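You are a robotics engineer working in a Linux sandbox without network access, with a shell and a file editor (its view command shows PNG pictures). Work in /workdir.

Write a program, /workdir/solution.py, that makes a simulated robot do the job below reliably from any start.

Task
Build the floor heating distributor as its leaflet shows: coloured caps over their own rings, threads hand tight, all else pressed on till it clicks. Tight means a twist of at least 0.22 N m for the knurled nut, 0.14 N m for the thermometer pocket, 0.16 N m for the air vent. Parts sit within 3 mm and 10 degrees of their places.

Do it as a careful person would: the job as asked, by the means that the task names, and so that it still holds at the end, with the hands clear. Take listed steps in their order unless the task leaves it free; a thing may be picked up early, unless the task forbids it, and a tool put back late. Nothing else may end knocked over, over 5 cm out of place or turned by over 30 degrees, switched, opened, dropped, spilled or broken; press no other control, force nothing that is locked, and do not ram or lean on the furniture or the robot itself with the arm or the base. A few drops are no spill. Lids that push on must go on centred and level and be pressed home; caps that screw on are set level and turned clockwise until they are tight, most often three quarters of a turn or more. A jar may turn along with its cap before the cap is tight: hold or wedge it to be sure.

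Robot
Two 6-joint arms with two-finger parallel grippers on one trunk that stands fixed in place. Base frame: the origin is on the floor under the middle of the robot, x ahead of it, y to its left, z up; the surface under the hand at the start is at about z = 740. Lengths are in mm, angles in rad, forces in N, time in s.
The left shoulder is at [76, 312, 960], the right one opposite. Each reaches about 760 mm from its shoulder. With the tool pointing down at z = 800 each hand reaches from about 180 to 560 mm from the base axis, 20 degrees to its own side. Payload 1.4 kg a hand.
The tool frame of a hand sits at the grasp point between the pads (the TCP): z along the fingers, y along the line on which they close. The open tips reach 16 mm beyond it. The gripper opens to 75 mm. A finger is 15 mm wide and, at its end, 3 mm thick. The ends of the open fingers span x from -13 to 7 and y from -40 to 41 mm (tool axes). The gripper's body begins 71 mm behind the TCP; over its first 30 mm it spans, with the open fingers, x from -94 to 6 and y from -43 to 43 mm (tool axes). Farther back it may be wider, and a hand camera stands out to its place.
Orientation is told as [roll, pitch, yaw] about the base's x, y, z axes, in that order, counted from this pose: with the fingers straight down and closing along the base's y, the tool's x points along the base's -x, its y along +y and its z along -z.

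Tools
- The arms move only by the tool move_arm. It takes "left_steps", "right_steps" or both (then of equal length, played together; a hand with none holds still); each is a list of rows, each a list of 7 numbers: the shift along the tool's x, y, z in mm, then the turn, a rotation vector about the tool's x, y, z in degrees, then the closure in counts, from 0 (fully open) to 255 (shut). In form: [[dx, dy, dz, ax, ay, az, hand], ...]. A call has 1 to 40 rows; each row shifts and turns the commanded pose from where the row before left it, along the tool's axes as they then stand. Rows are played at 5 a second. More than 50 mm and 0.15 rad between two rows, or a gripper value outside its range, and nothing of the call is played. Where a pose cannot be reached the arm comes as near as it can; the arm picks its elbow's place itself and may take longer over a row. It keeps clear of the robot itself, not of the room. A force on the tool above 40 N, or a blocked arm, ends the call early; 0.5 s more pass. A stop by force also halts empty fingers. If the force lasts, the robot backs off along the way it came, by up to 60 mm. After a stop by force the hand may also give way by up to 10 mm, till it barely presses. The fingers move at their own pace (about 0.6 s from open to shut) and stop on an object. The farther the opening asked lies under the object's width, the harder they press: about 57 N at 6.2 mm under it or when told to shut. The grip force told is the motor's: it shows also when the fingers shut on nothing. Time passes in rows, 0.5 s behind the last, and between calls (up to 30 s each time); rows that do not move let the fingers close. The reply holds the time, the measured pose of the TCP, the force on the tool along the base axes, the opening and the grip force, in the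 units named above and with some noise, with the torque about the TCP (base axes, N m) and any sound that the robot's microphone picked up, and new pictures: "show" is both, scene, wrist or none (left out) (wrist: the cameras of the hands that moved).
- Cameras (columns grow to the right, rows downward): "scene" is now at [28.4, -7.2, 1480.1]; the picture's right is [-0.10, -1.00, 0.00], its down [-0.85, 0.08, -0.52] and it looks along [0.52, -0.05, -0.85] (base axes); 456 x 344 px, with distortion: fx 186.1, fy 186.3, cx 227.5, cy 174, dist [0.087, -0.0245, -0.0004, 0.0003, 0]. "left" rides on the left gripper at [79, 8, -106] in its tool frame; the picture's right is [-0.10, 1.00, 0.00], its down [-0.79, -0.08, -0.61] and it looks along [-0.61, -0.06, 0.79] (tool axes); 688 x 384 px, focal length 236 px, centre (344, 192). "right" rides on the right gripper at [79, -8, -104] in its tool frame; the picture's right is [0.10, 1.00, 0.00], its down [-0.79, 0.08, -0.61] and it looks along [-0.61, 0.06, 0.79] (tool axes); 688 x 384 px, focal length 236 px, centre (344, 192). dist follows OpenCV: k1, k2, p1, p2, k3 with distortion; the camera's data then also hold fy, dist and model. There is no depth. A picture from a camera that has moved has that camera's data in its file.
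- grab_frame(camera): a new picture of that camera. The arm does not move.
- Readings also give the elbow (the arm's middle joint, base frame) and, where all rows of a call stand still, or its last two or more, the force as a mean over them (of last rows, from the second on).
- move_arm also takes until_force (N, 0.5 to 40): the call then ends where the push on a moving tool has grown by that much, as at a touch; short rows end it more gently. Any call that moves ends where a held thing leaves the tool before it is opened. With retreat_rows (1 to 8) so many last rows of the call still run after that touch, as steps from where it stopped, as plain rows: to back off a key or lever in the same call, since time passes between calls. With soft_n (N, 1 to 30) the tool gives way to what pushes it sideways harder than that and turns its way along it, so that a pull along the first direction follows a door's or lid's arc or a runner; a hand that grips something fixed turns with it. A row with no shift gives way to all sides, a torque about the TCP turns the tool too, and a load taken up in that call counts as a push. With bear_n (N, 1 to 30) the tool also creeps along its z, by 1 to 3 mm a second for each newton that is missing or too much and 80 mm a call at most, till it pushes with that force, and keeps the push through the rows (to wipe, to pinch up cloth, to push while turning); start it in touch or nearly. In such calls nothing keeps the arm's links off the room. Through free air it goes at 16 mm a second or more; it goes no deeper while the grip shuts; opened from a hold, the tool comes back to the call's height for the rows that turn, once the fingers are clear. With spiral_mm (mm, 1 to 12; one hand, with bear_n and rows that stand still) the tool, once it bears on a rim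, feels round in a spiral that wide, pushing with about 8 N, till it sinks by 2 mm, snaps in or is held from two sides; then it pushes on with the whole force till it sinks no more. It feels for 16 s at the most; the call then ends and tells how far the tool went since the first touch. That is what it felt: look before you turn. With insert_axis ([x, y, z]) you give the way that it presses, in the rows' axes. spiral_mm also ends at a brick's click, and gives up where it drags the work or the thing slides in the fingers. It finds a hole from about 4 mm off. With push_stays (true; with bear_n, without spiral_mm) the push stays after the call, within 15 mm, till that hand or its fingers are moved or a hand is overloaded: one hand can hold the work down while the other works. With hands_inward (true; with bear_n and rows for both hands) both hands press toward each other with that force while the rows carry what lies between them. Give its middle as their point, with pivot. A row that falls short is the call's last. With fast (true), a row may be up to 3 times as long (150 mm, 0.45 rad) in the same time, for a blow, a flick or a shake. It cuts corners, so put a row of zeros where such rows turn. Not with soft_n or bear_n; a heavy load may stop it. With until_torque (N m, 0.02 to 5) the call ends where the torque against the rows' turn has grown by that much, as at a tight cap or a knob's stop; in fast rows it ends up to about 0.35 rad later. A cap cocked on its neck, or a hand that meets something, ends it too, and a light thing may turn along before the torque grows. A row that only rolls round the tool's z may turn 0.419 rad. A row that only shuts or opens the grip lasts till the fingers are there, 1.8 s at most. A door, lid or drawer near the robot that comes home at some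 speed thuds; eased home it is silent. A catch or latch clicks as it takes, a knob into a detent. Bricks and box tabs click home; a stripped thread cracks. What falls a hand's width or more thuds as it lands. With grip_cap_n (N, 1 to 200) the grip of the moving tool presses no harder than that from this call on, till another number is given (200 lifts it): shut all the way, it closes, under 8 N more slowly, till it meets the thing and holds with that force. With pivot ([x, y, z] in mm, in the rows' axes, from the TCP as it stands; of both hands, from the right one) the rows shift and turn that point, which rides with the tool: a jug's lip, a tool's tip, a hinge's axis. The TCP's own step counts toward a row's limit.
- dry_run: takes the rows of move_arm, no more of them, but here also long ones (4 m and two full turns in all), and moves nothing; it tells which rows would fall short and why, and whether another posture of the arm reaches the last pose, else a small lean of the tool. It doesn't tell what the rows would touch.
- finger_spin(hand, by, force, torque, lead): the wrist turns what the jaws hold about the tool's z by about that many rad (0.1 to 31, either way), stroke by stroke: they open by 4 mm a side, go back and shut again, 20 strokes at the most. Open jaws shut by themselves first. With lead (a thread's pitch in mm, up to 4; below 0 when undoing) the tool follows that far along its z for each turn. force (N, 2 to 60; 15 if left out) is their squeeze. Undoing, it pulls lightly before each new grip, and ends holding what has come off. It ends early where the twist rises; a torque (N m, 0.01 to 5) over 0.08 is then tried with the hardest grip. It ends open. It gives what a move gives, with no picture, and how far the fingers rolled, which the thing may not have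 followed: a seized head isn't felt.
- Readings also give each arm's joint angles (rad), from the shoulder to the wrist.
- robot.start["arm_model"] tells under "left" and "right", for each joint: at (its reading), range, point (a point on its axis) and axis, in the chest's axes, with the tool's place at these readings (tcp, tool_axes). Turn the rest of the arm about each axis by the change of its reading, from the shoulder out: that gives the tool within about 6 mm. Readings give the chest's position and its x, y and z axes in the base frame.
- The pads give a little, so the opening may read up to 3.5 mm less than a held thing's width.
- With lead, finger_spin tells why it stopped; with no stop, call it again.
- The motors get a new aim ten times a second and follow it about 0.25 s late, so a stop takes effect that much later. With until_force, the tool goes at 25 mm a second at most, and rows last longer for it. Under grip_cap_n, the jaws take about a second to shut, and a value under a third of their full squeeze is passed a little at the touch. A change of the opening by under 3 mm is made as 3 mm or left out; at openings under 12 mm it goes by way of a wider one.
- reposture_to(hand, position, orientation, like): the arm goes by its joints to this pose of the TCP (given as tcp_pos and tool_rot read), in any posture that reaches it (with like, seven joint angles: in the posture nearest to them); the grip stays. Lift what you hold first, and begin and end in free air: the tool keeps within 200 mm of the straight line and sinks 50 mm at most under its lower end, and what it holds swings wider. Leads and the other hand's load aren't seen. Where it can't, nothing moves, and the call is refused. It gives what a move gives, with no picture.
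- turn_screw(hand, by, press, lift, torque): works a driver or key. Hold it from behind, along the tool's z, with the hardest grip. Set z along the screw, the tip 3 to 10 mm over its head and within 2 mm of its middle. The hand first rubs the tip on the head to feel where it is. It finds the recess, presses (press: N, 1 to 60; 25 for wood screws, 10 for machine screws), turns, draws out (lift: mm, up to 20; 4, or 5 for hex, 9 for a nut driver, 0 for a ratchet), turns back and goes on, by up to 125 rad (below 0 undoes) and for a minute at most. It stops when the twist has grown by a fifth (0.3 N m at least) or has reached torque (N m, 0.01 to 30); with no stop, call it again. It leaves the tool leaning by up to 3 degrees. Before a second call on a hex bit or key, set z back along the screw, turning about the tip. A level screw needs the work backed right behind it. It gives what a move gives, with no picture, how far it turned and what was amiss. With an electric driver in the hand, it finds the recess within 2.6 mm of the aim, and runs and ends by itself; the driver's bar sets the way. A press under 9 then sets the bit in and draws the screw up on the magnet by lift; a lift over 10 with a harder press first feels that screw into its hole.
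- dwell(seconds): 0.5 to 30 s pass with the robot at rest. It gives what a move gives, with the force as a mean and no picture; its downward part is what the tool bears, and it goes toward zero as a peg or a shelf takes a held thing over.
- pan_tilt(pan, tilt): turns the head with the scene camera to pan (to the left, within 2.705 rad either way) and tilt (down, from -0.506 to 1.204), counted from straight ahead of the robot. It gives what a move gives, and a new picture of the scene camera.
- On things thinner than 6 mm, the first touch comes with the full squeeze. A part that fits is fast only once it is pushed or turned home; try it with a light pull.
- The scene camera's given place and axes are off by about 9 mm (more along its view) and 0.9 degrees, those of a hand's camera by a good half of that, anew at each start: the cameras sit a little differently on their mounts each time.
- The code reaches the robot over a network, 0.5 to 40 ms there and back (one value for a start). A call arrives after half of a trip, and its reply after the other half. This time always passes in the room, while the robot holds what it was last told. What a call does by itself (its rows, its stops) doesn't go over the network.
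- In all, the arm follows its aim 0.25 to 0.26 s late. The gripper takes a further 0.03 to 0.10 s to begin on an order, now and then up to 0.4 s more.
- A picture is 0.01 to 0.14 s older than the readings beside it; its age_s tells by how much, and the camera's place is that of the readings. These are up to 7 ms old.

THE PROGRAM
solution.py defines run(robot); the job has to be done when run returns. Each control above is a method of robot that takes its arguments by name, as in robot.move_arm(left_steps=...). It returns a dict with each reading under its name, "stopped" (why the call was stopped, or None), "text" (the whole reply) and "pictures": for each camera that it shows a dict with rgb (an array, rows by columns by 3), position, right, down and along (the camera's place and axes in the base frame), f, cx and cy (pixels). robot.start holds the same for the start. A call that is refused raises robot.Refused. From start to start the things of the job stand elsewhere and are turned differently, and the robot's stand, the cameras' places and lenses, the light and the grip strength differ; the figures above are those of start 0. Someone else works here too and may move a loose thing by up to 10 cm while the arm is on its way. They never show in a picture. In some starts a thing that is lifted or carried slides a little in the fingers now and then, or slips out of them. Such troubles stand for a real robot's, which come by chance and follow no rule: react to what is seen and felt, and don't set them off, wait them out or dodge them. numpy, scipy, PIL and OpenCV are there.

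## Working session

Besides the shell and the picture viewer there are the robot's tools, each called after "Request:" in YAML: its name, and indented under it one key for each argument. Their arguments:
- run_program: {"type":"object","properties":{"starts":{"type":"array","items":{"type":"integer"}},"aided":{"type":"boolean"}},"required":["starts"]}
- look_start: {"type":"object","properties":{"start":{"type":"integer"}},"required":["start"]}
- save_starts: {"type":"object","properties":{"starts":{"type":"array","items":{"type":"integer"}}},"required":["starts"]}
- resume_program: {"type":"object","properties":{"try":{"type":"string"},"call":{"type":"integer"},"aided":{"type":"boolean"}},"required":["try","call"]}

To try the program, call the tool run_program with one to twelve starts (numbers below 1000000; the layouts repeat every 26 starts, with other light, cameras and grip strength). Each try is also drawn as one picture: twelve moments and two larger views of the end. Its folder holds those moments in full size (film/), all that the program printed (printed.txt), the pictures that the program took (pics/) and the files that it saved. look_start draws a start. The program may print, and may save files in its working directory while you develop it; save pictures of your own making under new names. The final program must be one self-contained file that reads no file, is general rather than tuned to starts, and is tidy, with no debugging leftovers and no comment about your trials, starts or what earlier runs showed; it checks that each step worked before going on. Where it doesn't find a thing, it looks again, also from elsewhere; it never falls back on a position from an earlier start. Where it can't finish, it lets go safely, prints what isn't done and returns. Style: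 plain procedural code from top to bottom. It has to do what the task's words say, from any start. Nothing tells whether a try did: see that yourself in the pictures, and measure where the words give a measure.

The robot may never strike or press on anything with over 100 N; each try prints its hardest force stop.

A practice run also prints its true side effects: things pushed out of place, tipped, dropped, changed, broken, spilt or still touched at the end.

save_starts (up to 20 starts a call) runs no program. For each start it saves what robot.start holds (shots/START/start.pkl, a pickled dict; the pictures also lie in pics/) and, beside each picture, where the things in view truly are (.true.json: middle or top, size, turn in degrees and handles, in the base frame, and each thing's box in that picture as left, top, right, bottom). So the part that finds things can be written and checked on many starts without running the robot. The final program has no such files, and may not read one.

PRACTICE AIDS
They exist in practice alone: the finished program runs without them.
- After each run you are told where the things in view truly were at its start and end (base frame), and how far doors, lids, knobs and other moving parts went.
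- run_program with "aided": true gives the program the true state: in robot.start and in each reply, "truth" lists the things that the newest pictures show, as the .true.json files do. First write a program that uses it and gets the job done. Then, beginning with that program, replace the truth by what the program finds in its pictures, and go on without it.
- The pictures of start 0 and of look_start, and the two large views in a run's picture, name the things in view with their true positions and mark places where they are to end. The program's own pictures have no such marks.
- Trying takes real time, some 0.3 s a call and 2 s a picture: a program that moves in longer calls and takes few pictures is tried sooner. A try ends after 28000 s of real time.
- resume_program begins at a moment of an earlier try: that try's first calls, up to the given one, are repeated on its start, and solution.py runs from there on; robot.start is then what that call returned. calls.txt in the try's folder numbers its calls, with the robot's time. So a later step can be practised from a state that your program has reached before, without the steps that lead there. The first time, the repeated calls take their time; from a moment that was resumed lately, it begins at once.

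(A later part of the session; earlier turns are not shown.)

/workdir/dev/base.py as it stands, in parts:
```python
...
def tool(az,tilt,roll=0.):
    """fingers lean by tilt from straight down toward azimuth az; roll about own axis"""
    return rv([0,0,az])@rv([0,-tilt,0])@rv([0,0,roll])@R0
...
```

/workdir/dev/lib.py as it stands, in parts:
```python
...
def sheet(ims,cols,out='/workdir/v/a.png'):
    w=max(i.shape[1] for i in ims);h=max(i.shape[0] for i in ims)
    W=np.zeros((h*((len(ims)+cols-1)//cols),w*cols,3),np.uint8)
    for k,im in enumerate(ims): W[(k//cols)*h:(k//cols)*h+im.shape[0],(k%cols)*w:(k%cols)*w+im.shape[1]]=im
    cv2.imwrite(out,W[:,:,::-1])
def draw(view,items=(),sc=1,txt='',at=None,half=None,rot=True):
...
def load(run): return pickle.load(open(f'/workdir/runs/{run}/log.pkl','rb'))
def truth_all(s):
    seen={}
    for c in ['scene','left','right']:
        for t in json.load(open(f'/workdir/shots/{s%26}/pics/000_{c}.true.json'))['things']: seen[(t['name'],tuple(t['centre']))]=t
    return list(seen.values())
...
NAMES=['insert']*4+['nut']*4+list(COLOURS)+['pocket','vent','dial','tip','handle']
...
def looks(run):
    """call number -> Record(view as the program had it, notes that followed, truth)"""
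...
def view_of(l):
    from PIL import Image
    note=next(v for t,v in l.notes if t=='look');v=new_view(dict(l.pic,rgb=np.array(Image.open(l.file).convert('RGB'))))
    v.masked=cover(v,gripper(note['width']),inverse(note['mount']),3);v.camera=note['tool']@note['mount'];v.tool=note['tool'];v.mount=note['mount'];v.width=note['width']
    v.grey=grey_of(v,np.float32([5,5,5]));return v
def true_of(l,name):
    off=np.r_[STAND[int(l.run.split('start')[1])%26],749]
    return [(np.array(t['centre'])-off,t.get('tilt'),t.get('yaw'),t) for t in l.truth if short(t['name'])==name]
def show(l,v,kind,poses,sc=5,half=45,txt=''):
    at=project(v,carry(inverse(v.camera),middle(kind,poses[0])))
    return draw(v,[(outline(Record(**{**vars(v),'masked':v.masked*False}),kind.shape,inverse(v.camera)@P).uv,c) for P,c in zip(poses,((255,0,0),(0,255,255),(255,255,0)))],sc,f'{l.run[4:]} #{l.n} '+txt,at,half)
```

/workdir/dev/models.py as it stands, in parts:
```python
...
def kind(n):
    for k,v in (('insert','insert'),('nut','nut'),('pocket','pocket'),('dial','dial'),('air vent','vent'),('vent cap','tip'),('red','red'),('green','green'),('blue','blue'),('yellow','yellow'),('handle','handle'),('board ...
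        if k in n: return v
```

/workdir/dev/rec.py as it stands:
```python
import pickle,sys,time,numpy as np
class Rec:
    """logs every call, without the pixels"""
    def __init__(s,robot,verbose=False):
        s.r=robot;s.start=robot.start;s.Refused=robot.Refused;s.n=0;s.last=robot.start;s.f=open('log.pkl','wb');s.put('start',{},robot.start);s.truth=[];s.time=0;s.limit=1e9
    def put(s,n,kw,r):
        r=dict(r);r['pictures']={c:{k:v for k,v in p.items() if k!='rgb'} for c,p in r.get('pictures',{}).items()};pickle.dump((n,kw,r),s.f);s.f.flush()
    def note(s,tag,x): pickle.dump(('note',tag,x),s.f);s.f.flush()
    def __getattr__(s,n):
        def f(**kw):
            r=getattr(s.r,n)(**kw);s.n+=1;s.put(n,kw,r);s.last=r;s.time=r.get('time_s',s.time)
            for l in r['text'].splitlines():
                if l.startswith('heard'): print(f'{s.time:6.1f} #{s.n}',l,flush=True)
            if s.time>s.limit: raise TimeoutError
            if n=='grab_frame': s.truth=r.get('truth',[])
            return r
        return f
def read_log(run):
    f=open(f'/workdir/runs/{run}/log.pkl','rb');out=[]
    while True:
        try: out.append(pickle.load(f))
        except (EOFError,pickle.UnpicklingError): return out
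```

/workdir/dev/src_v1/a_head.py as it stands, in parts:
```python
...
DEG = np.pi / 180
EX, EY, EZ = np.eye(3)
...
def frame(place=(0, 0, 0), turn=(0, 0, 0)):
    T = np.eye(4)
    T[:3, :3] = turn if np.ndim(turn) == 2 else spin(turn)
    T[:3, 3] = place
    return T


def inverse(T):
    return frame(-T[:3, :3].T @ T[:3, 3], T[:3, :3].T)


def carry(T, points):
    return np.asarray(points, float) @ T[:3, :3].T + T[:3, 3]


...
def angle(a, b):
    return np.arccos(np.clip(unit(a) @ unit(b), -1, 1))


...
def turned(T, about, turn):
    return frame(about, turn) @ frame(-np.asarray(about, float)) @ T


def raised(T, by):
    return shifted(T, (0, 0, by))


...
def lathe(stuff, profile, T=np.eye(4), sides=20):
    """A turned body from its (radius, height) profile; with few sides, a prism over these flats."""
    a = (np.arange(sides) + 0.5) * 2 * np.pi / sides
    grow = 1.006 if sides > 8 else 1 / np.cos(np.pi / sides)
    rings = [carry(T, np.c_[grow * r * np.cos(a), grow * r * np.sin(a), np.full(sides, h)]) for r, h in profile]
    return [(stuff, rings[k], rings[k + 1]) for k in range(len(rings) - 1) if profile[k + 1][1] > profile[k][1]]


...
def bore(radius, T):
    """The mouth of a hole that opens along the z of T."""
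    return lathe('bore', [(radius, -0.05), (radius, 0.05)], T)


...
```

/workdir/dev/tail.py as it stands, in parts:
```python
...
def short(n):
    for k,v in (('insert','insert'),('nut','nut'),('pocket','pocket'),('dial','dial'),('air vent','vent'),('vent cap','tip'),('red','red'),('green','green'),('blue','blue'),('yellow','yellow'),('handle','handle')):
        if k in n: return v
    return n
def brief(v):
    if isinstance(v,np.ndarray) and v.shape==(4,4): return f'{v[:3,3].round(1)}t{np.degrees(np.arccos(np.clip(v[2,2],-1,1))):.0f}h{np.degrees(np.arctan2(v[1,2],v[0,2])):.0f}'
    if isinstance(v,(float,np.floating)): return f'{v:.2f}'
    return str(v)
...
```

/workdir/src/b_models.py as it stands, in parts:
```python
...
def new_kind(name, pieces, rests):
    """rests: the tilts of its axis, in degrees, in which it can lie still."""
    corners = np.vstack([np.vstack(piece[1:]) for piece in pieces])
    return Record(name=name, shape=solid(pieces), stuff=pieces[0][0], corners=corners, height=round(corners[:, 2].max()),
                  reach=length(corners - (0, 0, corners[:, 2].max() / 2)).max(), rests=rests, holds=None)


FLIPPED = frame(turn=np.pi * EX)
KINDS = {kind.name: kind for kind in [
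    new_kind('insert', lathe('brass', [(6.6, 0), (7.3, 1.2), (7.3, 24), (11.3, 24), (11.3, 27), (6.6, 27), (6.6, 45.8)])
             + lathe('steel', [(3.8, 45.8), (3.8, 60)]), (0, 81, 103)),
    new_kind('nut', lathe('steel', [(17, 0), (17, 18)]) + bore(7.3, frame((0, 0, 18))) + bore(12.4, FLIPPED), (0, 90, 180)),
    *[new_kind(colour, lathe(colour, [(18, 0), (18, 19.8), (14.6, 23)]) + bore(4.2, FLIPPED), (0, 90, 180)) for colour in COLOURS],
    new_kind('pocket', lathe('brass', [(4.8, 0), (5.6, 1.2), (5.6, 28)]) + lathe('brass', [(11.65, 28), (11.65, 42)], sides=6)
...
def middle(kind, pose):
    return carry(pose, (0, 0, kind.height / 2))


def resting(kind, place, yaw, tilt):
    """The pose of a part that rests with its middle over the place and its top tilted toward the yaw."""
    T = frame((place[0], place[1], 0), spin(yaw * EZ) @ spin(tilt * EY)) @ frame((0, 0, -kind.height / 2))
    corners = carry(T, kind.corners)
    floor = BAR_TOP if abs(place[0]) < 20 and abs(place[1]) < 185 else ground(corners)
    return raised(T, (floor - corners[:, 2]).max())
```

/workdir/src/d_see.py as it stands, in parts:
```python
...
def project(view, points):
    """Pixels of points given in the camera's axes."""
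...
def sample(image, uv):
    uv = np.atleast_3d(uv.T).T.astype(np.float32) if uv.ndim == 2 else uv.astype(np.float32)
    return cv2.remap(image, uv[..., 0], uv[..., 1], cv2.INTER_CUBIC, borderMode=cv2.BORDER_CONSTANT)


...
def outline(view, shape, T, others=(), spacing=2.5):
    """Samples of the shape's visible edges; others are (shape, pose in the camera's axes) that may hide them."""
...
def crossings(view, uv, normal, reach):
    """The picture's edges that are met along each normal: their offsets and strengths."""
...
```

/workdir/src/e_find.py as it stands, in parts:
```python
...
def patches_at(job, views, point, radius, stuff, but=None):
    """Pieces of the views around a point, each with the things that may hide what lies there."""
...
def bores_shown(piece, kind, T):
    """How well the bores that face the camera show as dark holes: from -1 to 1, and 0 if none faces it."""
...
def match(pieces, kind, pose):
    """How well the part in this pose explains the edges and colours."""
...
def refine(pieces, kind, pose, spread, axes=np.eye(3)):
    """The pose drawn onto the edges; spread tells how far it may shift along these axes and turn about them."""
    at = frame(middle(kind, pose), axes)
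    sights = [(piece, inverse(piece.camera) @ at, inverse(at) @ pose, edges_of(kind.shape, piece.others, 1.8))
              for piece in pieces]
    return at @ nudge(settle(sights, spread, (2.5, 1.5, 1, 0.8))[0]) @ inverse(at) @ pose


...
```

View /workdir/v/a.png

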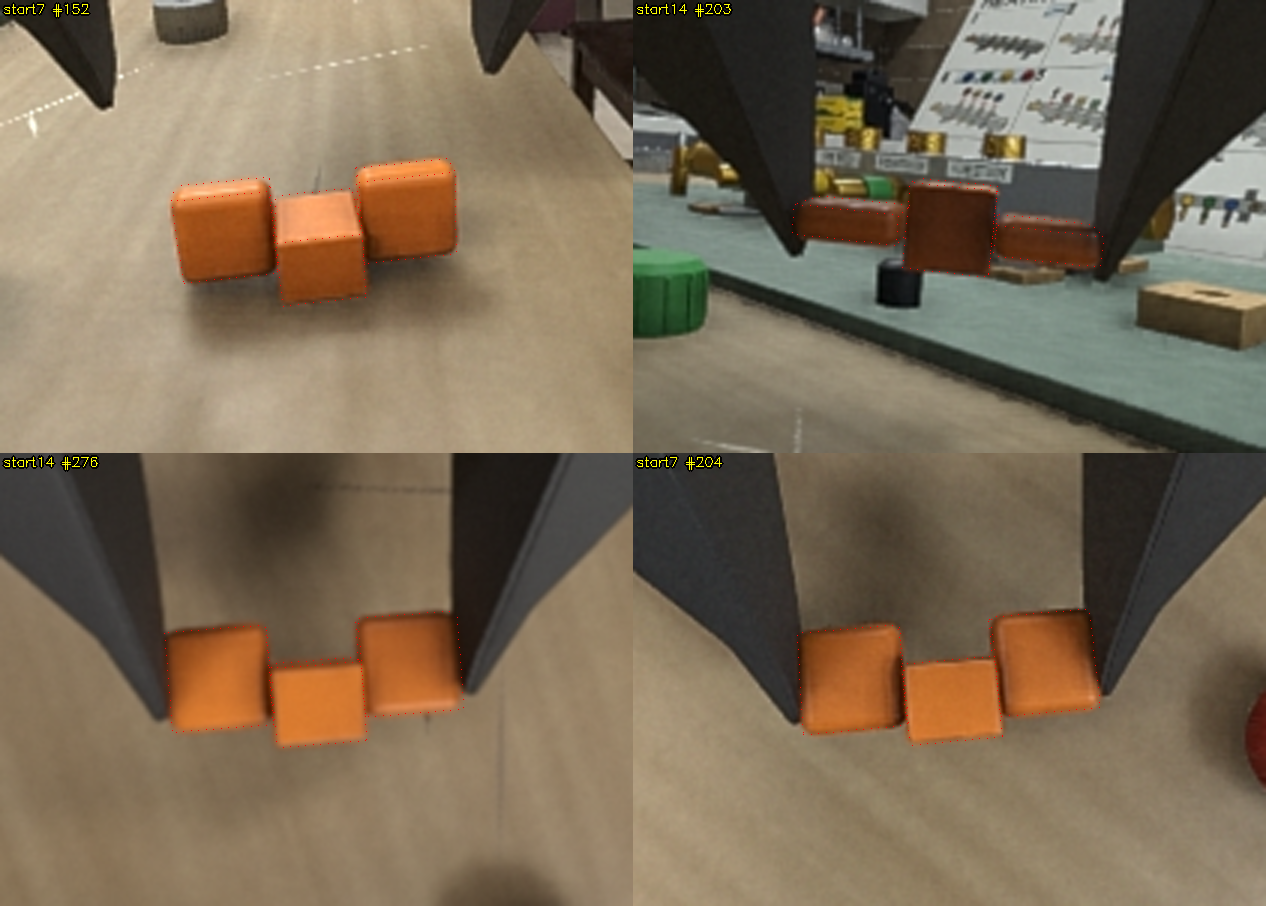

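```bash
cd /workdir/dev; grep -h "kind=tip\|trouble" ../runs/018_start0/out.txt | grep -v "grasp\|aimed" | cut -c1-200 | head -50; cat > p2.py <<'EOF'
from lib import *
ims=[];K=KINDS['tip']
for run in ('018_start0','018_start12','018_start18','018_start7'):
    for n,l in looks(run).items():
        for t,x in l.notes:
            if t=='see_hold' and x['kind']=='tip' and (run,n) in [('018_start0',k) for k in (166,168,174,180,270)]+[('018_start12',k) for k in range(150,175)]+[('018_start12',k) for k in range(240,275)]+[(r,k) for r in ('018_start18','018_start7') for k in range(0,125)]:
                v=view_of(l);ims.append(show(l,v,K,[v.tool@x['before'],x['pose']],sc=4,half=36,txt=f"{x['mark']:.2f} {x['loose']:.2f}"))
print(len(ims));sheet(ims[:20],5)
EOF
python3 p2.py
```

```text
 132.4 #72 trouble text=the fingers are held up
 324.6 #159 see_again kind=tip own=0.68 mark=0.68 was=[-158.1  -77.4    0. ]t0h152 pose=[-157.4  -76.7   -0.1]t0h-143 sunk=-0.08 TRUE-EST=[-0.6 -0.3  0.1] t0 y174.0
 331.7 #166 see_hold kind=tip mark=0.45 loose=0.61 slid=True pose=[-163.   -80.3   38.4]t15h27 d=[ 2.4  -0.56 -2.92] a=15.2 TRUE-EST=[ 3.2  1.3 -0.1] t0 y174.0
 331.7 #166 put_in kind=tip arm=right tool=[  -8.6 -155.5  116.7]t117h6
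 335.9 #168 see_hold kind=tip mark=0.68 loose=0.71 slid=False pose=[  -0.2 -155.2  124. ]t1h2 d=[ 0.02 -0.51 -0.54] a=0.6 TRUE-EST=[3.1 1.2 1. ] t15 y158.0
 342.6 #175 see_hold kind=tip mark=0.64 loose=0.64 slid=False pose=[  -1.2 -154.2  117.6]t0h17 d=[0.05 0.01 0.13] a=0.1 TRUE-EST=[3.2 0.2 1.4] t15 y157.0
 349.5 #182 see_hold kind=tip mark=0.65 loose=0.66 slid=False pose=[  -0.8 -153.8  118.9]t1h8 d=[-0.    0.13 -0.01] a=0.1 TRUE-EST=[2.7 0.8 1.1] t15 y157.0
 356.4 #189 see_hold kind=tip mark=0.69 loose=0.71 slid=False pose=[  -0.6 -153.2  122.2]t0h113 d=[ 0.02 -0.18 -0.05] a=0.2 TRUE-EST=[3.6 1.1 0.8] t15 y157.0
 363.2 #196 see_hold kind=tip mark=0.67 loose=0.66 slid=False pose=[  -0.3 -152.6  120. ]t0h4 d=[0.02 0.08 0.03] a=0.1 TRUE-EST=[3.2 0.6 1. ] t15 y157.0
 370.1 #203 see_hold kind=tip mark=0.69 loose=0.68 slid=False pose=[  -1.6 -152.9  120.4]t0h30 d=[ 0.03 -0.06  0.03] a=0.1 TRUE-EST=[3.5 0.9 0.6] t15 y157.0
 377.0 #210 see_hold kind=tip mark=0.69 loose=0.68 slid=False pose=[  -1.1 -155.2  119.4]t0h22 d=[ 0.03 -0.07  0.03] a=0.1 TRUE-EST=[3.  1.2 0.6] t15 y157.0
 383.6 #217 see_hold kind=tip mark=0.69 loose=0.71 slid=False pose=[  -0.1 -152.7  121.3]t0h11 d=[ 0.    0.06 -0.05] a=0.1 TRUE-EST=[3.1 0.7 0.7] t15 y157.0
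 390.5 #224 see_hold kind=tip mark=0.69 loose=0.70 slid=False pose=[  -1.1 -152.4  120.9]t0h21 d=[-0.   -0.09  0.02] a=0.0 TRUE-EST=[3.1 0.4 1.1] t15 y157.0
 397.4 #231 see_hold kind=tip mark=0.71 loose=0.72 slid=False pose=[  -0.4 -150.7  121.7]t0h-3 d=[ 0.02  0.07 -0.01] a=0.0 TRUE-EST=[3.4 0.7 0.3] t15 y157.0
 404.3 #237 trouble text=the part does not go in
 405.8 #238 set_down kind=tip pose=[-157.4  -76.7    0. ]t0h-143
 410.7 #240 see_hold kind=tip mark=0.52 loose=0.52 slid=False pose=[-160.1  -75.8   24. ]t1h-138 d=[0.14 0.14 0.48] a=0.9 TRUE-EST=[3.3 1.9 1. ] t15 y172.0
 413.1 #242 trouble text=stopped in row 2 (right hand): the force on the tool passed its limit at 43 N (the readings are from after the stop); the commanded pose is now the measured one
 414.6 #243 set_down kind=tip pose=[-157.4  -76.7    0. ]t0h-143
 416.0 #245 see_hold kind=tip mark=0.48 loose=0.52 slid=False pose=[-158.9  -76.7   22.9]t0h44 d=[-0.21 -0.1  -0.24] a=1.0 TRUE-EST=[3.8 1.7 1.1] t15 y172.0
 418.3 #247 trouble text=stopped in row 2 (right hand): the force on the tool passed its limit at 53 N (the readings are from after the stop); the commanded pose is now the measured one
 419.8 #248 set_down kind=tip pose=[-157.4  -76.7    0. ]t0h-143
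 422.0 #250 see_hold kind=tip mark=0.54 loose=0.52 slid=False pose=[-158.8  -77.2   23.6]t1h-150 d=[0.11 0.07 0.15] a=0.8 TRUE-EST=[2.9 2.3 1.4] t16 y171.0
 424.4 #252 trouble text=stopped in row 2 (right hand): the force on the tool passed its limit at 48 N (the readings are from after the stop); the commanded pose is now the measured one
 425.9 #253 set_down kind=tip pose=[-157.4  -76.7    0. ]t0h-143
 427.3 #255 see_hold kind=tip mark=0.56 loose=0.54 slid=False pose=[-159.3  -77.7   25.3]t1h-172 d=[-0.1   0.04 -0.1 ] a=0.2 TRUE-EST=[3.4 1.7 0.7] t15 y171.0
 429.6 #257 trouble text=stopped in row 2 (right hand): the force on the tool passed its limit at 50 N (the readings are from after the stop); the commanded pose is now the measured one
 431.1 #258 set_down kind=tip pose=[-157.4  -76.7    0. ]t0h-143
 432.6 #260 see_hold kind=tip mark=0.54 loose=0.57 slid=False pose=[-159.2  -76.4   23.2]t1h-153 d=[0.13 0.03 0.11] a=0.2 TRUE-EST=[3.3 1.4 0.8] t15 y172.0
 434.9 #262 trouble text=stopped in row 2 (right hand): the force on the tool passed its limit at 47 N (the readings are from after the stop); the commanded pose is now the measured one
 436.4 #263 set_down kind=tip pose=[-157.4  -76.7    0. ]t0h-143
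 437.8 #265 see_hold kind=tip mark=0.50 loose=0.54 slid=False pose=[-158.4  -77.1   23.1]t1h-147 d=[ 0.   -0.08  0.01] a=0.0 TRUE-EST=[3.5 2.1 0.9] t15 y171.0
 440.2 #267 trouble text=stopped in row 2 (right hand): the force on the tool passed its limit at 42 N (the readings are from after the stop); the commanded pose is now the measured one
 441.8 #268 set_down kind=tip pose=[-157.4  -76.7    0. ]t0h-143
 443.2 #270 see_hold kind=tip mark=0.48 loose=0.56 slid=True pose=[-155.6  -74.9   24.3]t12h16 d=[-3.23  1.02  3.95] a=12.5 TRUE-EST=[-1.  -0.5 -0.2] t15 y171.0
 443.2 #270 set_down kind=tip pose=[-308.  -122.    -0.8]t90h90
 450.7 #272 see_hold kind=tip mark=0.51 loose=0.53 slid=False pose=[-308.3 -122.    23.8]t89h90 d=[0.13 0.02 0.2 ] a=0.4 TRUE-EST=[0.3 0.  1.2] t63 y-141.0
 456.8 #278 see_again kind=tip own=0.86 mark=0.86 was=[-307.8 -122.8   -0.8]t90h90 pose=[-303.2 -121.    -0.7]t90h89 sunk=0.02 TRUE-EST=[ 1.   1.  -0.3] t90 y-1.0
 459.2 #280 see_again kind=tip own=0.62 mark=0.86 was=[-303.2 -121.    -0.8]t90h89 pose=[-302.6 -106.1   -0.7]t90h-91 sunk=0 TRUE-EST=[ 0.8  2.1 -0.3] t90 y-1.0
 467.2 #282 see_again kind=tip own=0.52 mark=0.74 was=[-302.6 -106.1   -0.7]t90h-91 pose=[-302.5 -119.9   -0.7]t90h89 sunk=0 TRUE-EST=[ 0.4 -0.1 -0.3] t90 y-1.0
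 475.1 #284 see_again kind=tip own=0.66 mark=0.87 was=[-302.5 -119.9   -0.7]t90h89 pose=[-301.8 -105.5   -0.7]t90h-91 sunk=0 TRUE-EST=[ 0.   1.5 -0.3] t90 y-1.0
 483.1 #286 see_again kind=tip own=0.52 mark=0.64 was=[-301.8 -105.5   -0.7]t90h-91 pose=[-302.7 -112.4   -8.9]t0h-177 sunk=0 TRUE-EST=[ 0.7  0.4 -0.1] t90 y-1.0
 483.1 #286 trouble text=the part is not seen clearly
 491.8 #290 see_again kind=tip own=0.44 mark=0.81 was=[-302.7 -112.4   -8.9]t0h-177 pose=[-300.7 -119.    -0.8]t90h88 sunk=0 TRUE-EST=[-1.5 -1.  -0.2] t90 y-1.0
 497.4 #292 see_again kind=tip own=0.63 mark=0.88 was=[-300.7 -119.    -0.8]t90h88 pose=[-301.9 -105.5   -0.7]t90h-91 sunk=0 TRUE-EST=[ 0.1  1.5 -0.3] t90 y-1.0
 505.4 #294 see_again kind=tip own=0.54 mark=0.71 was=[-301.9 -105.5   -0.7]t90h-91 pose=[-302.6 -119.6   -0.7]t90h88 sunk=0 TRUE-EST=[ 0.3 -0.4 -0.2] t90 y-1.0
 513.4 #296 see_again kind=tip own=0.60 mark=0.87 was=[-302.6 -119.6   -0.7]t90h88 pose=[-301.9 -105.2   -0.7]t90h-92 sunk=0 TRUE-EST=[ 0.1  1.2 -0.3] t90 y-1.0
 513.4 #296 trouble text=the part is not seen clearly
 523.4 #300 see_again kind=tip own=0.54 mark=0.72 was=[-301.9 -105.2   -0.7]t90h-92 pose=[-302.7 -119.8   -0.7]t90h88 sunk=0 TRUE-EST=[ 0.4 -0.2 -0.3] t90 y-1.0
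 531.4 #302 see_again kind=tip own=0.68 mark=0.88 was=[-302.7 -119.8   -0.7]t90h88 pose=[-302.1 -105.    -0.7]t90h-92 sunk=0 TRUE-EST=[ 0.4  1.  -0.3] t90 y-1.0
16
```

View /workdir/v/a.png

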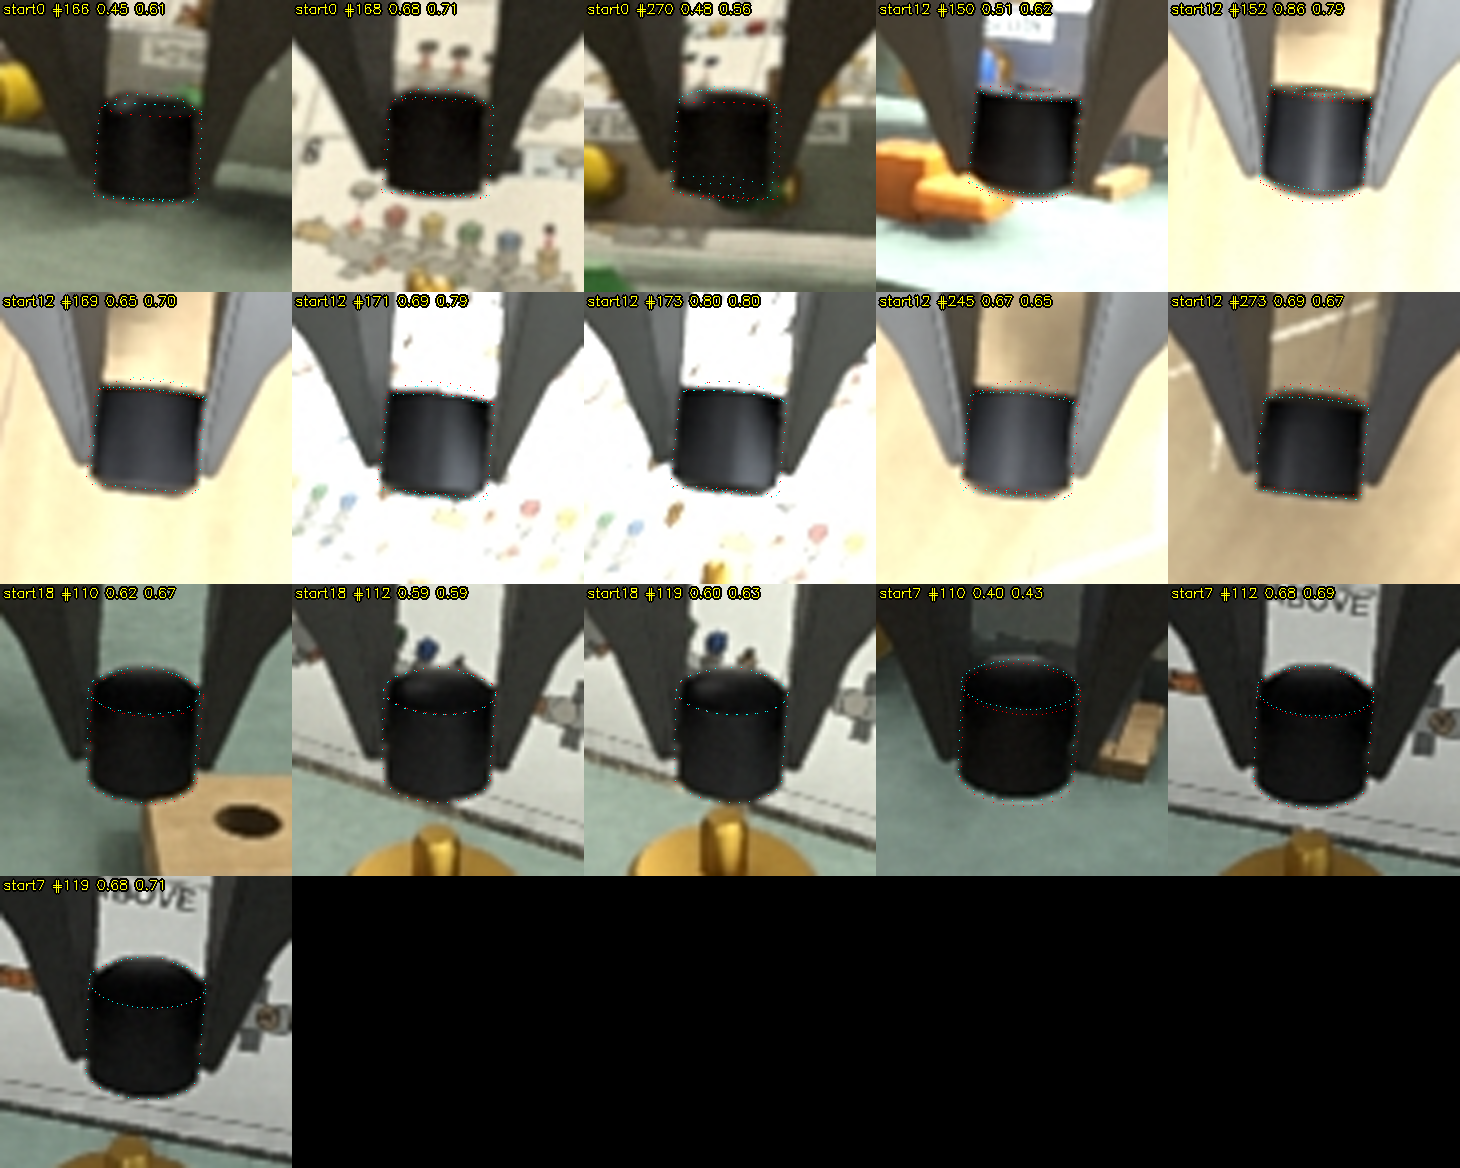

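```bash
cd /workdir/dev; cat > p3.py <<'EOF'
from lib import *
ims=[];K=KINDS['tip']
for run in ('018_start0','018_start12'):
    c=0
    for n,l in looks(run).items():
        for t,x in l.notes:
            if t=='see_again' and x['kind']=='tip' and (c:=c+1)<=10:
                v=view_of(l);tr=true_of(l,'tip');im=show(l,v,K,[x['pose']],sc=6,half=24,txt=f"{x['own']:.2f} {x['mark']:.2f}")
                P=x['pose'];e=angle(v.camera[:3,3]-middle(K,P),P[:3,2])/DEG
                im=(255*(im/255)**.6).astype(np.uint8)
                cv2.putText(im,f"{brief(P).split(']')[1]} e{e:.0f} true {tr[0][1:3] if tr else ''}",(3,285),0,.45,(255,255,0),1);ims.append(im)
print(len(ims));sheet(ims[:20],5)
EOF
python3 p3.py
```

```text
18
```

View /workdir/v/a.png

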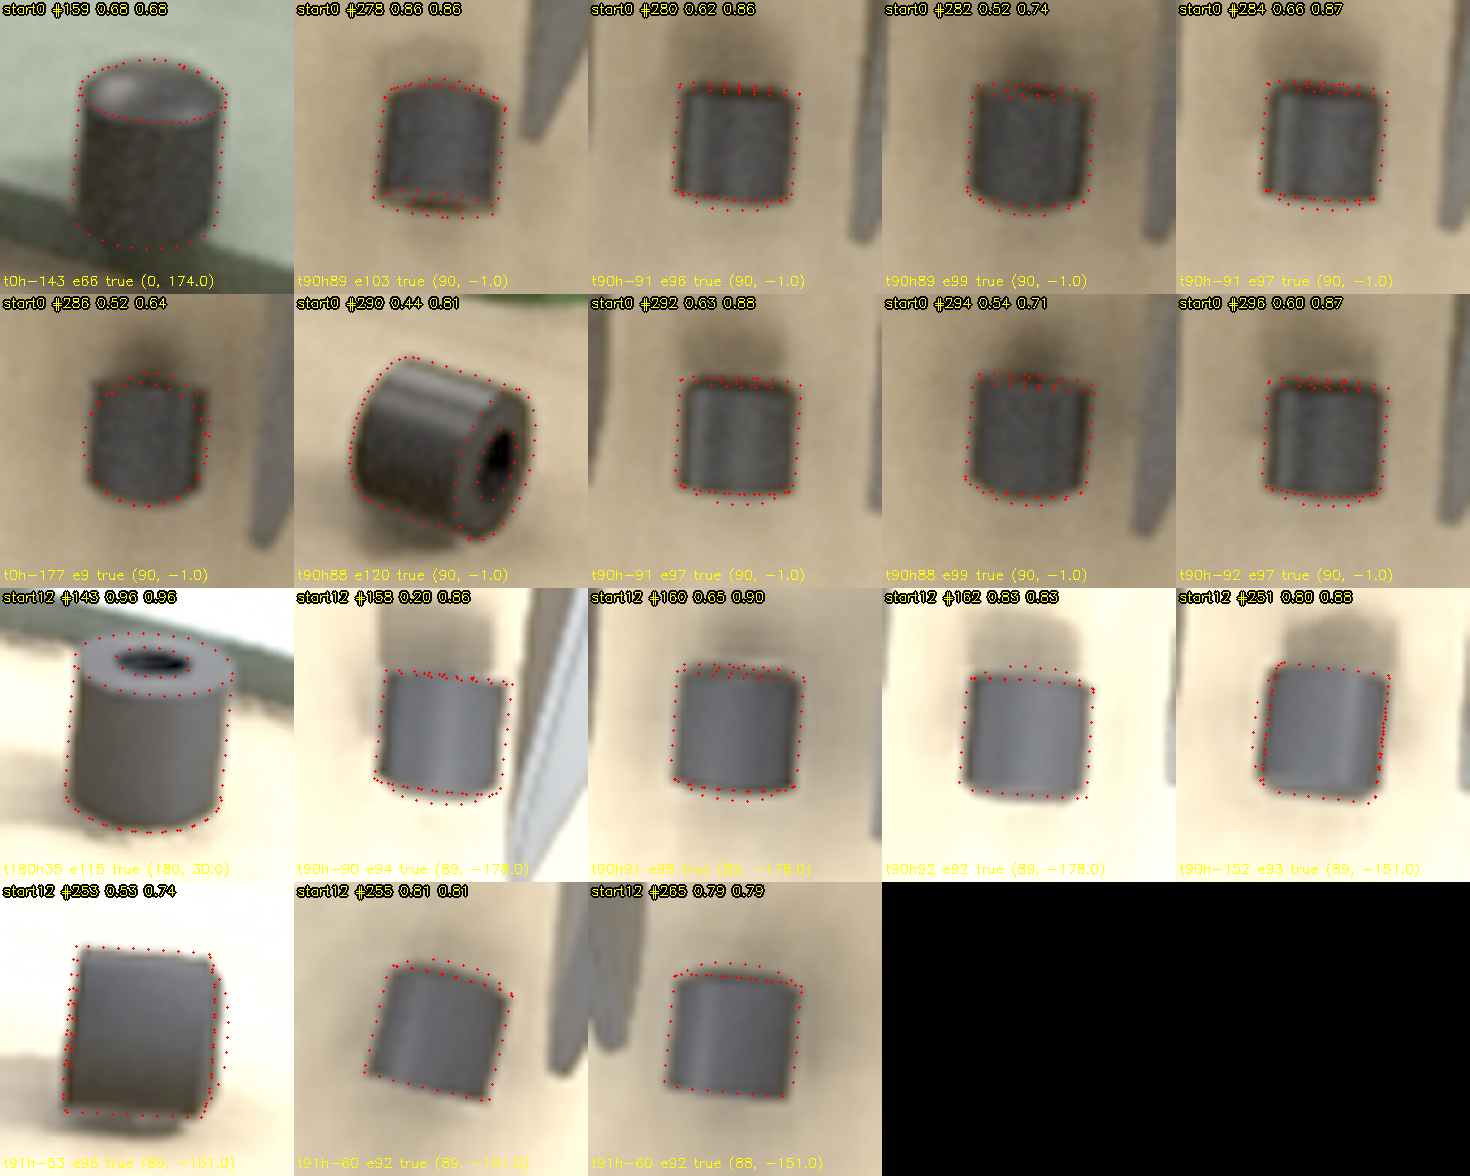

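```bash
cd /workdir/dev; cat > p4.py <<'EOF'
from lib import *
seen={}
for s in range(26):
    for t in truth_all(s):
        if t.get('tilt',0)<1 and short(t['name']) in NAMES: seen.setdefault(short(t['name']),[]).append((t['size'],t['centre'][2]))
for k,v in seen.items(): print(k,v[:4])
for run in ('018_start0','018_start12','018_start18','018_start7'):
    ws=[];
    for n,l in looks(run).items():
        for t,x in l.notes:
            if t=='see_hold' and x['kind']=='tip': ws.append(next(v for t,v in l.notes if t=='look')['width'])
            if t=='see_again' and x['kind']=='tip': last=true_of(l,'tip')
    print(run,set(ws),last)
EOF
python3 p4.py; cat t29.py | head -40
```

```text
insert [([23.0, 23.0, 60.0], 779.0), ([23.0, 23.0, 60.0], 770.0), ([23.0, 23.0, 60.0], 779.0), ([23.0, 23.0, 60.0], 779.0)]
nut [([34.0, 32.0, 18.0], 749.0), ([34.0, 32.0, 18.0], 758.0), ([34.0, 32.0, 18.0], 758.0), ([34.0, 32.0, 18.0], 758.0)]
red [([36.0, 36.0, 23.0], 760.0), ([36.0, 36.0, 23.0], 751.0), ([36.0, 36.0, 23.0], 751.0), ([36.0, 36.0, 23.0], 751.0)]
yellow [([36.0, 36.0, 23.0], 751.0), ([36.0, 36.0, 23.0], 760.0), ([36.0, 36.0, 23.0], 760.0), ([36.0, 36.0, 23.0], 760.0)]
green [([36.0, 36.0, 23.0], 751.0), ([36.0, 36.0, 23.0], 751.0), ([36.0, 36.0, 23.0], 751.0), ([36.0, 36.0, 23.0], 751.0)]
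blue [([36.0, 36.0, 23.0], 751.0), ([36.0, 36.0, 23.0], 751.0), ([36.0, 36.0, 23.0], 760.0), ([36.0, 36.0, 23.0], 751.0)]
dial [([42.0, 42.0, 44.0], 762.0), ([42.0, 42.0, 44.0], 762.0), ([42.0, 42.0, 44.0], 762.0), ([42.0, 42.0, 44.0], 771.0)]
tip [([17.0, 17.0, 16.0], 757.0), ([17.0, 17.0, 16.0], 757.0), ([17.0, 17.0, 16.0], 748.0), ([17.0, 17.0, 16.0], 748.0)]
vent [([32.0, 32.0, 66.0], 785.0), ([32.0, 32.0, 66.0], 785.0), ([32.0, 32.0, 66.0], 785.0), ([32.0, 32.0, 66.0], 785.0)]
018_start0 {15.9} [(array([-302., -112.,   -1.]), 90, -1.0, {'name': 'vent cap', 'centre': [388.0, -177.0, 748.0], 'size': [17.0, 17.0, 16.0], 'yaw': -1.0, 'tilt': 90, 'foot_top_z': [738.0, 758.0]})]
018_start12 {15.9, 15.7, 15.8} [(array([-254., -227.,   -1.]), 88, -151.0, {'name': 'vent cap', 'centre': [386.0, -192.0, 748.0], 'size': [17.0, 17.0, 16.0], 'yaw': -151.0, 'tilt': 88, 'foot_top_z': [740.0, 757.0]})]
018_start18 {15.6} [(array([ -92., -222.,    8.]), 0, 59.0, {'name': 'vent cap', 'centre': [498.0, -137.0, 757.0], 'size': [17.0, 17.0, 16.0], 'yaw': 59.0, 'tilt': 0, 'foot_top_z': [749.0, 765.0]})]
018_start7 {15.7, 15.8} [(array([-131., -145.,    8.]), 0, -125.0, {'name': 'vent cap', 'centre': [509.0, -210.0, 757.0], 'size': [17.0, 17.0, 16.0], 'yaw': -125.0, 'tilt': 0, 'foot_top_z': [749.0, 765.0]})]
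from data import *
import lib,inspect as I
src=open('/workdir/src/e_find.py').read();i=src.index('def bores_shown');j=src.index('def match');exec(src[i:j].replace('bores_shown','raw').replace('np.clip((rim - hole - 0.25) / 0.25, -1, 1)','rim-hole').replace('return 0','return np.nan'))
R={}
for s in [*range(12,23),24]:
    V,close,truth,off,arms=data(s);F=pickle.load(open(f'sv/found{s}.pkl','rb'));job=Record(parts=parts(),empty_spots=[])
    for p,(n,P) in zip(job.parts,F): p.pose=P
    for v in close+V:
        for p in job.parts:
            if p.pose is None or p.kind.height>23.5: continue
            c=middle(p.kind,p.pose);a=carry(inverse(v.camera),c)
            if length(a)>330 or not in_sight(v,a[None])[0]: continue
            tr=min([(length(P-c),P,t) for n,P,t,y in truth if n==p.kind.name],key=lambda x:x[0],default=(9,0))
            if tr[0]>4 or tr[2] not in(0,180): continue
            m0,P=seen_at(job,[v],p.kind,resting(p.kind,c,0,0),(2,2,.7,.01,.01,.15),p)
            m,P=seen_at(job,[v],p.kind,resting(p.kind,c,0,np.pi),(2,2,.7,.01,.01,.15),p)
            if max(m,m0)<.5: continue
            pc=patches_at(job,[v],c,40,p.kind.stuff,p)[0];b=raw(pc,p.kind,inverse(v.camera)@P)
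            R.setdefault(('cap' if p.kind.name in COLOURS else p.kind.name,tr[2],'close' if length(a)<240 else 'far'),[]).append((b,m0-m))
for k,r in sorted(R.items()):
    r=np.array(r);print(k,len(r),'hole',np.nanpercentile(r[:,0],[0,5,25,50,75,95,100]),'upright-flipped',np.percentile(r[:,1],[0,5,25,50,75,95,100]))
```

```bash
cd /workdir/dev; cat > p5.py <<'EOF'
from lib import *
K=KINDS['tip'];S=[]
for run in ('018_start0','018_start12','018_start18','018_start7'):
    c=0
    for n,l in looks(run).items():
        for t,x in l.notes:
            if t=='see_again' and x['kind']=='tip' and (c:=c+1)<=12:
                v=view_of(l);(ctr,tilt,yaw,_),=true_of(l,'tip');m=middle(K,x['pose'])
                P=resting(K,ctr,(yaw+90)*DEG,round(tilt/90)*90*DEG)
                if ctr[2]<3: P=raised(P,-9-carry(P,K.corners)[:,2].min())
                pc=patches_at(Record(parts=[]),[v],middle(K,P),30,'black');S.append((run,n,pc,P,tilt))
pickle.dump(S,open('/tmp/tips.pkl','wb'))
EOF
python3 p5.py; cat > p6.py <<'EOF'
from lib import *
S=pickle.load(open('/tmp/tips.pkl','rb'))
def mk(R,prof): return new_kind('tip',lathe('black',[(R,0)]+prof)+bore(3.9,FLIPPED),(0,90,180))
def ev(K):
    a=[];b=[];c=[]
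    for run,n,pc,P,tilt in S:
        sp=(2,2,.6,.01,.01,.15)
        Q=refine(pc,K,refine(pc,K,P,sp),sp);a.append(match(pc,K,Q))
        F=Q@frame((0,0,K.height),np.pi*EX);b.append(match(pc,K,refine(pc,K,F,sp)))
        if abs(tilt-90)<9:
            F=turned(Q,middle(K,Q),np.pi/2*EZ);c.append(match(pc,K,refine(pc,K,F,sp)))
    a,b=np.array(a),np.array(b);return f'mean {a.mean():.3f} min {a.min():.2f} gap {np.sort(a-b)[:8]} mean {np.mean(a-b):.2f} quarter {np.max(c):.2f}'
print('old',ev(KINDS['tip']))
for R in (7.7,8.0):
  for hc,H,rt in ((14.2,16,4.5),(14,15.5,4.5),(14,15.2,4.5),(13.6,15.4,4),(13.6,15,5),(14.4,15.6,4.5),(13.3,15,4.5)):
    print(R,hc,H,rt,ev(mk(R,[(R,hc),(rt,H)])))
EOF
OMP_NUM_THREADS=1 python3 p6.py
```

```text
old mean 0.732 min 0.61 gap [-0.26 -0.23 -0.23 -0.23 -0.22 -0.21 -0.19 -0.16] mean 0.03 quarter 0.86
7.7 14.2 16 4.5 mean 0.754 min 0.63 gap [-0.28 -0.24 -0.21 -0.2  -0.2  -0.18 -0.17 -0.1 ] mean 0.03 quarter 0.87
7.7 14 15.5 4.5 mean 0.767 min 0.56 gap [-0.21 -0.21 -0.2  -0.2  -0.16 -0.16 -0.16 -0.15] mean 0.03 quarter 0.87
7.7 14 15.2 4.5 mean 0.767 min 0.57 gap [-0.24 -0.21 -0.2  -0.2  -0.19 -0.19 -0.19 -0.13] mean 0.02 quarter 0.87
7.7 13.6 15.4 4 mean 0.742 min 0.48 gap [-0.23 -0.23 -0.21 -0.2  -0.19 -0.17 -0.15 -0.13] mean 0.02 quarter 0.84
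7.7 13.6 15 5 mean 0.752 min 0.53 gap [-0.2  -0.18 -0.16 -0.16 -0.15 -0.15 -0.14 -0.13] mean 0.03 quarter 0.85
7.7 14.4 15.6 4.5 mean 0.766 min 0.65 gap [-0.28 -0.26 -0.25 -0.22 -0.21 -0.21 -0.18 -0.15] mean 0.02 quarter 0.91
7.7 13.3 15 4.5 mean 0.739 min 0.47 gap [-0.24 -0.19 -0.16 -0.16 -0.15 -0.12 -0.11 -0.1 ] mean 0.03 quarter 0.81
8.0 14.2 16 4.5 mean 0.761 min 0.59 gap [-0.26 -0.24 -0.22 -0.22 -0.22 -0.2  -0.19 -0.18] mean 0.03 quarter 0.88
8.0 14 15.5 4.5 mean 0.769 min 0.56 gap [-0.22 -0.22 -0.21 -0.21 -0.2  -0.2  -0.18 -0.17] mean 0.03 quarter 0.88
8.0 14 15.2 4.5 mean 0.768 min 0.57 gap [-0.25 -0.22 -0.22 -0.22 -0.2  -0.19 -0.18 -0.13] mean 0.02 quarter 0.88
8.0 13.6 15.4 4 mean 0.756 min 0.47 gap [-0.23 -0.22 -0.22 -0.18 -0.18 -0.17 -0.15 -0.12] mean 0.03 quarter 0.85
8.0 13.6 15 5 mean 0.767 min 0.53 gap [-0.22 -0.2  -0.18 -0.17 -0.17 -0.14 -0.14 -0.13] mean 0.03 quarter 0.85
8.0 14.4 15.6 4.5 mean 0.760 min 0.61 gap [-0.27 -0.26 -0.25 -0.23 -0.23 -0.21 -0.19 -0.18] mean 0.00 quarter 0.92
8.0 13.3 15 4.5 mean 0.751 min 0.50 gap [-0.24 -0.18 -0.16 -0.15 -0.15 -0.15 -0.13 -0.12] mean 0.03 quarter 0.82
```

```bash
cd /workdir/dev; cat > p7.py <<'EOF'
exec(open('p6.py').read().split("print('old'")[0])
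def match(pieces, kind, pose):
    marks, weights, shown = [], [], 0
    for piece in pieces:
        T = inverse(piece.camera) @ pose
        o = outline(piece, kind.shape, T, piece.others, 1.5)
        own = o.rim & (o.stuff == kind.stuff)
        if own.sum() >= 12:
            offset, strength = crossings(piece, o.uv, o.normal, 2.5)
            edges = np.average((strength * np.exp(-0.5 * ((offset+SH) / SG) ** 2)).max(1), weights=own+WI)
            inside, outside = (sample(piece.tint, o.uv[own] + step * o.normal[own]).mean() for step in (-2, 2.5))
            marks.append(edges + 0.4 * (inside - outside) + 0.14 * bores_shown(piece, kind, T))
            weights.append(own.sum())
            shown += o.shown
    return np.average(marks, weights=weights) * min(1, shown / 0.45) if marks else 0.0
WI=0
for SG in (1.1,.6):
 for SH in (0,.5):
  for R,hc,H,rt in ((8.3,14.2,16.2,4.5),(8,14.2,16,4.5),(8,14,15.5,4.5),(8,14,16,2.5),(8,14.4,16,3)):
    print(SG,SH,R,hc,H,rt,ev(mk(R,[(R,hc),(rt,H)])))
EOF
OMP_NUM_THREADS=1 python3 p7.py
```

```text
1.1 0 8.3 14.2 16.2 4.5 mean 0.752 min 0.61 gap [-0.24 -0.23 -0.23 -0.22 -0.22 -0.2  -0.19 -0.13] mean 0.04 quarter 0.85
1.1 0 8 14.2 16 4.5 mean 0.783 min 0.59 gap [-0.26 -0.23 -0.22 -0.22 -0.21 -0.2  -0.19 -0.18] mean 0.03 quarter 0.86
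1.1 0 8 14 15.5 4.5 mean 0.792 min 0.56 gap [-0.22 -0.22 -0.22 -0.22 -0.21 -0.2  -0.2  -0.17] mean 0.03 quarter 0.87
1.1 0 8 14 16 2.5 mean 0.774 min 0.49 gap [-0.27 -0.26 -0.24 -0.24 -0.22 -0.21 -0.2  -0.18] mean 0.02 quarter 0.86
1.1 0 8 14.4 16 3 mean 0.772 min 0.58 gap [-0.28 -0.27 -0.26 -0.23 -0.23 -0.21 -0.21 -0.19] mean 0.00 quarter 0.92
1.1 0.5 8.3 14.2 16.2 4.5 mean 0.754 min 0.62 gap [-0.2  -0.18 -0.18 -0.18 -0.18 -0.15 -0.14 -0.06] mean 0.05 quarter 0.83
1.1 0.5 8 14.2 16 4.5 mean 0.745 min 0.61 gap [-0.21 -0.18 -0.18 -0.17 -0.15 -0.14 -0.13 -0.11] mean 0.04 quarter 0.80
1.1 0.5 8 14 15.5 4.5 mean 0.739 min 0.58 gap [-0.17 -0.17 -0.17 -0.16 -0.16 -0.15 -0.1  -0.1 ] mean 0.03 quarter 0.80
1.1 0.5 8 14 16 2.5 mean 0.720 min 0.49 gap [-0.2  -0.19 -0.19 -0.18 -0.17 -0.16 -0.15 -0.12] mean 0.02 quarter 0.81
1.1 0.5 8 14.4 16 3 mean 0.729 min 0.58 gap [-0.21 -0.21 -0.2  -0.18 -0.18 -0.16 -0.16 -0.13] mean 0.01 quarter 0.82
0.6 0 8.3 14.2 16.2 4.5 mean 0.667 min 0.46 gap [-0.24 -0.22 -0.21 -0.2  -0.19 -0.19 -0.19 -0.17] mean 0.03 quarter 0.80
0.6 0 8 14.2 16 4.5 mean 0.711 min 0.47 gap [-0.28 -0.24 -0.22 -0.21 -0.21 -0.19 -0.17 -0.17] mean 0.03 quarter 0.83
0.6 0 8 14 15.5 4.5 mean 0.734 min 0.44 gap [-0.26 -0.23 -0.2  -0.19 -0.17 -0.17 -0.17 -0.16] mean 0.03 quarter 0.83
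0.6 0 8 14 16 2.5 mean 0.715 min 0.42 gap [-0.28 -0.23 -0.21 -0.21 -0.2  -0.2  -0.18 -0.18] mean 0.02 quarter 0.83
0.6 0 8 14.4 16 3 mean 0.705 min 0.44 gap [-0.32 -0.29 -0.27 -0.26 -0.24 -0.24 -0.23 -0.22] mean -0.01 quarter 0.83
0.6 0.5 8.3 14.2 16.2 4.5 mean 0.681 min 0.49 gap [-0.2  -0.19 -0.13 -0.12 -0.12 -0.1  -0.09 -0.09] mean 0.06 quarter 0.77
0.6 0.5 8 14.2 16 4.5 mean 0.625 min 0.44 gap [-0.19 -0.16 -0.14 -0.13 -0.13 -0.13 -0.13 -0.1 ] mean 0.05 quarter 0.69
0.6 0.5 8 14 15.5 4.5 mean 0.614 min 0.44 gap [-0.14 -0.14 -0.13 -0.12 -0.1  -0.1  -0.1  -0.08] mean 0.04 quarter 0.69
0.6 0.5 8 14 16 2.5 mean 0.593 min 0.39 gap [-0.18 -0.14 -0.14 -0.14 -0.13 -0.12 -0.12 -0.1 ] mean 0.02 quarter 0.69
0.6 0.5 8 14.4 16 3 mean 0.601 min 0.44 gap [-0.22 -0.21 -0.19 -0.19 -0.12 -0.12 -0.12 -0.11] mean 0.01 quarter 0.68
```

```bash
cd /workdir/dev; cat > p8.py <<'EOF'
exec(open('p6.py').read().split("print('old'")[0])
K=mk(8,[(8,14.2),(4.5,16)]);ims=[]
for run,n,pc,P,tilt in S:
    sp=(2,2,.6,.01,.01,.15)
    Q=refine(pc,K,refine(pc,K,P,sp),sp);a=match(pc,K,Q)
    F=refine(pc,K,Q@frame((0,0,K.height),np.pi*EX),sp);b=match(pc,K,F)
    p=pc[0]
    if len(ims)<12 and (a<b or n in(278,290)):
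      for T,m in((Q,a),(F,b)):
        o=outline(p,K.shape,inverse(p.camera)@T,p.others,1.5)
        im=draw(p,[(o.uv[o.rim],(255,0,0)),(o.uv[~o.rim],(0,255,255))],9,f'{n} {m:.2f} {brief(T)} {o.shown:.2f}',project(p,carry(inverse(p.camera),middle(K,Q))),19)
        ims.append((255*(im/255)**.7).astype(np.uint8))
sheet(ims,4)
EOF
OMP_NUM_THREADS=1 python3 p8.py
```

```text
(no output)
```

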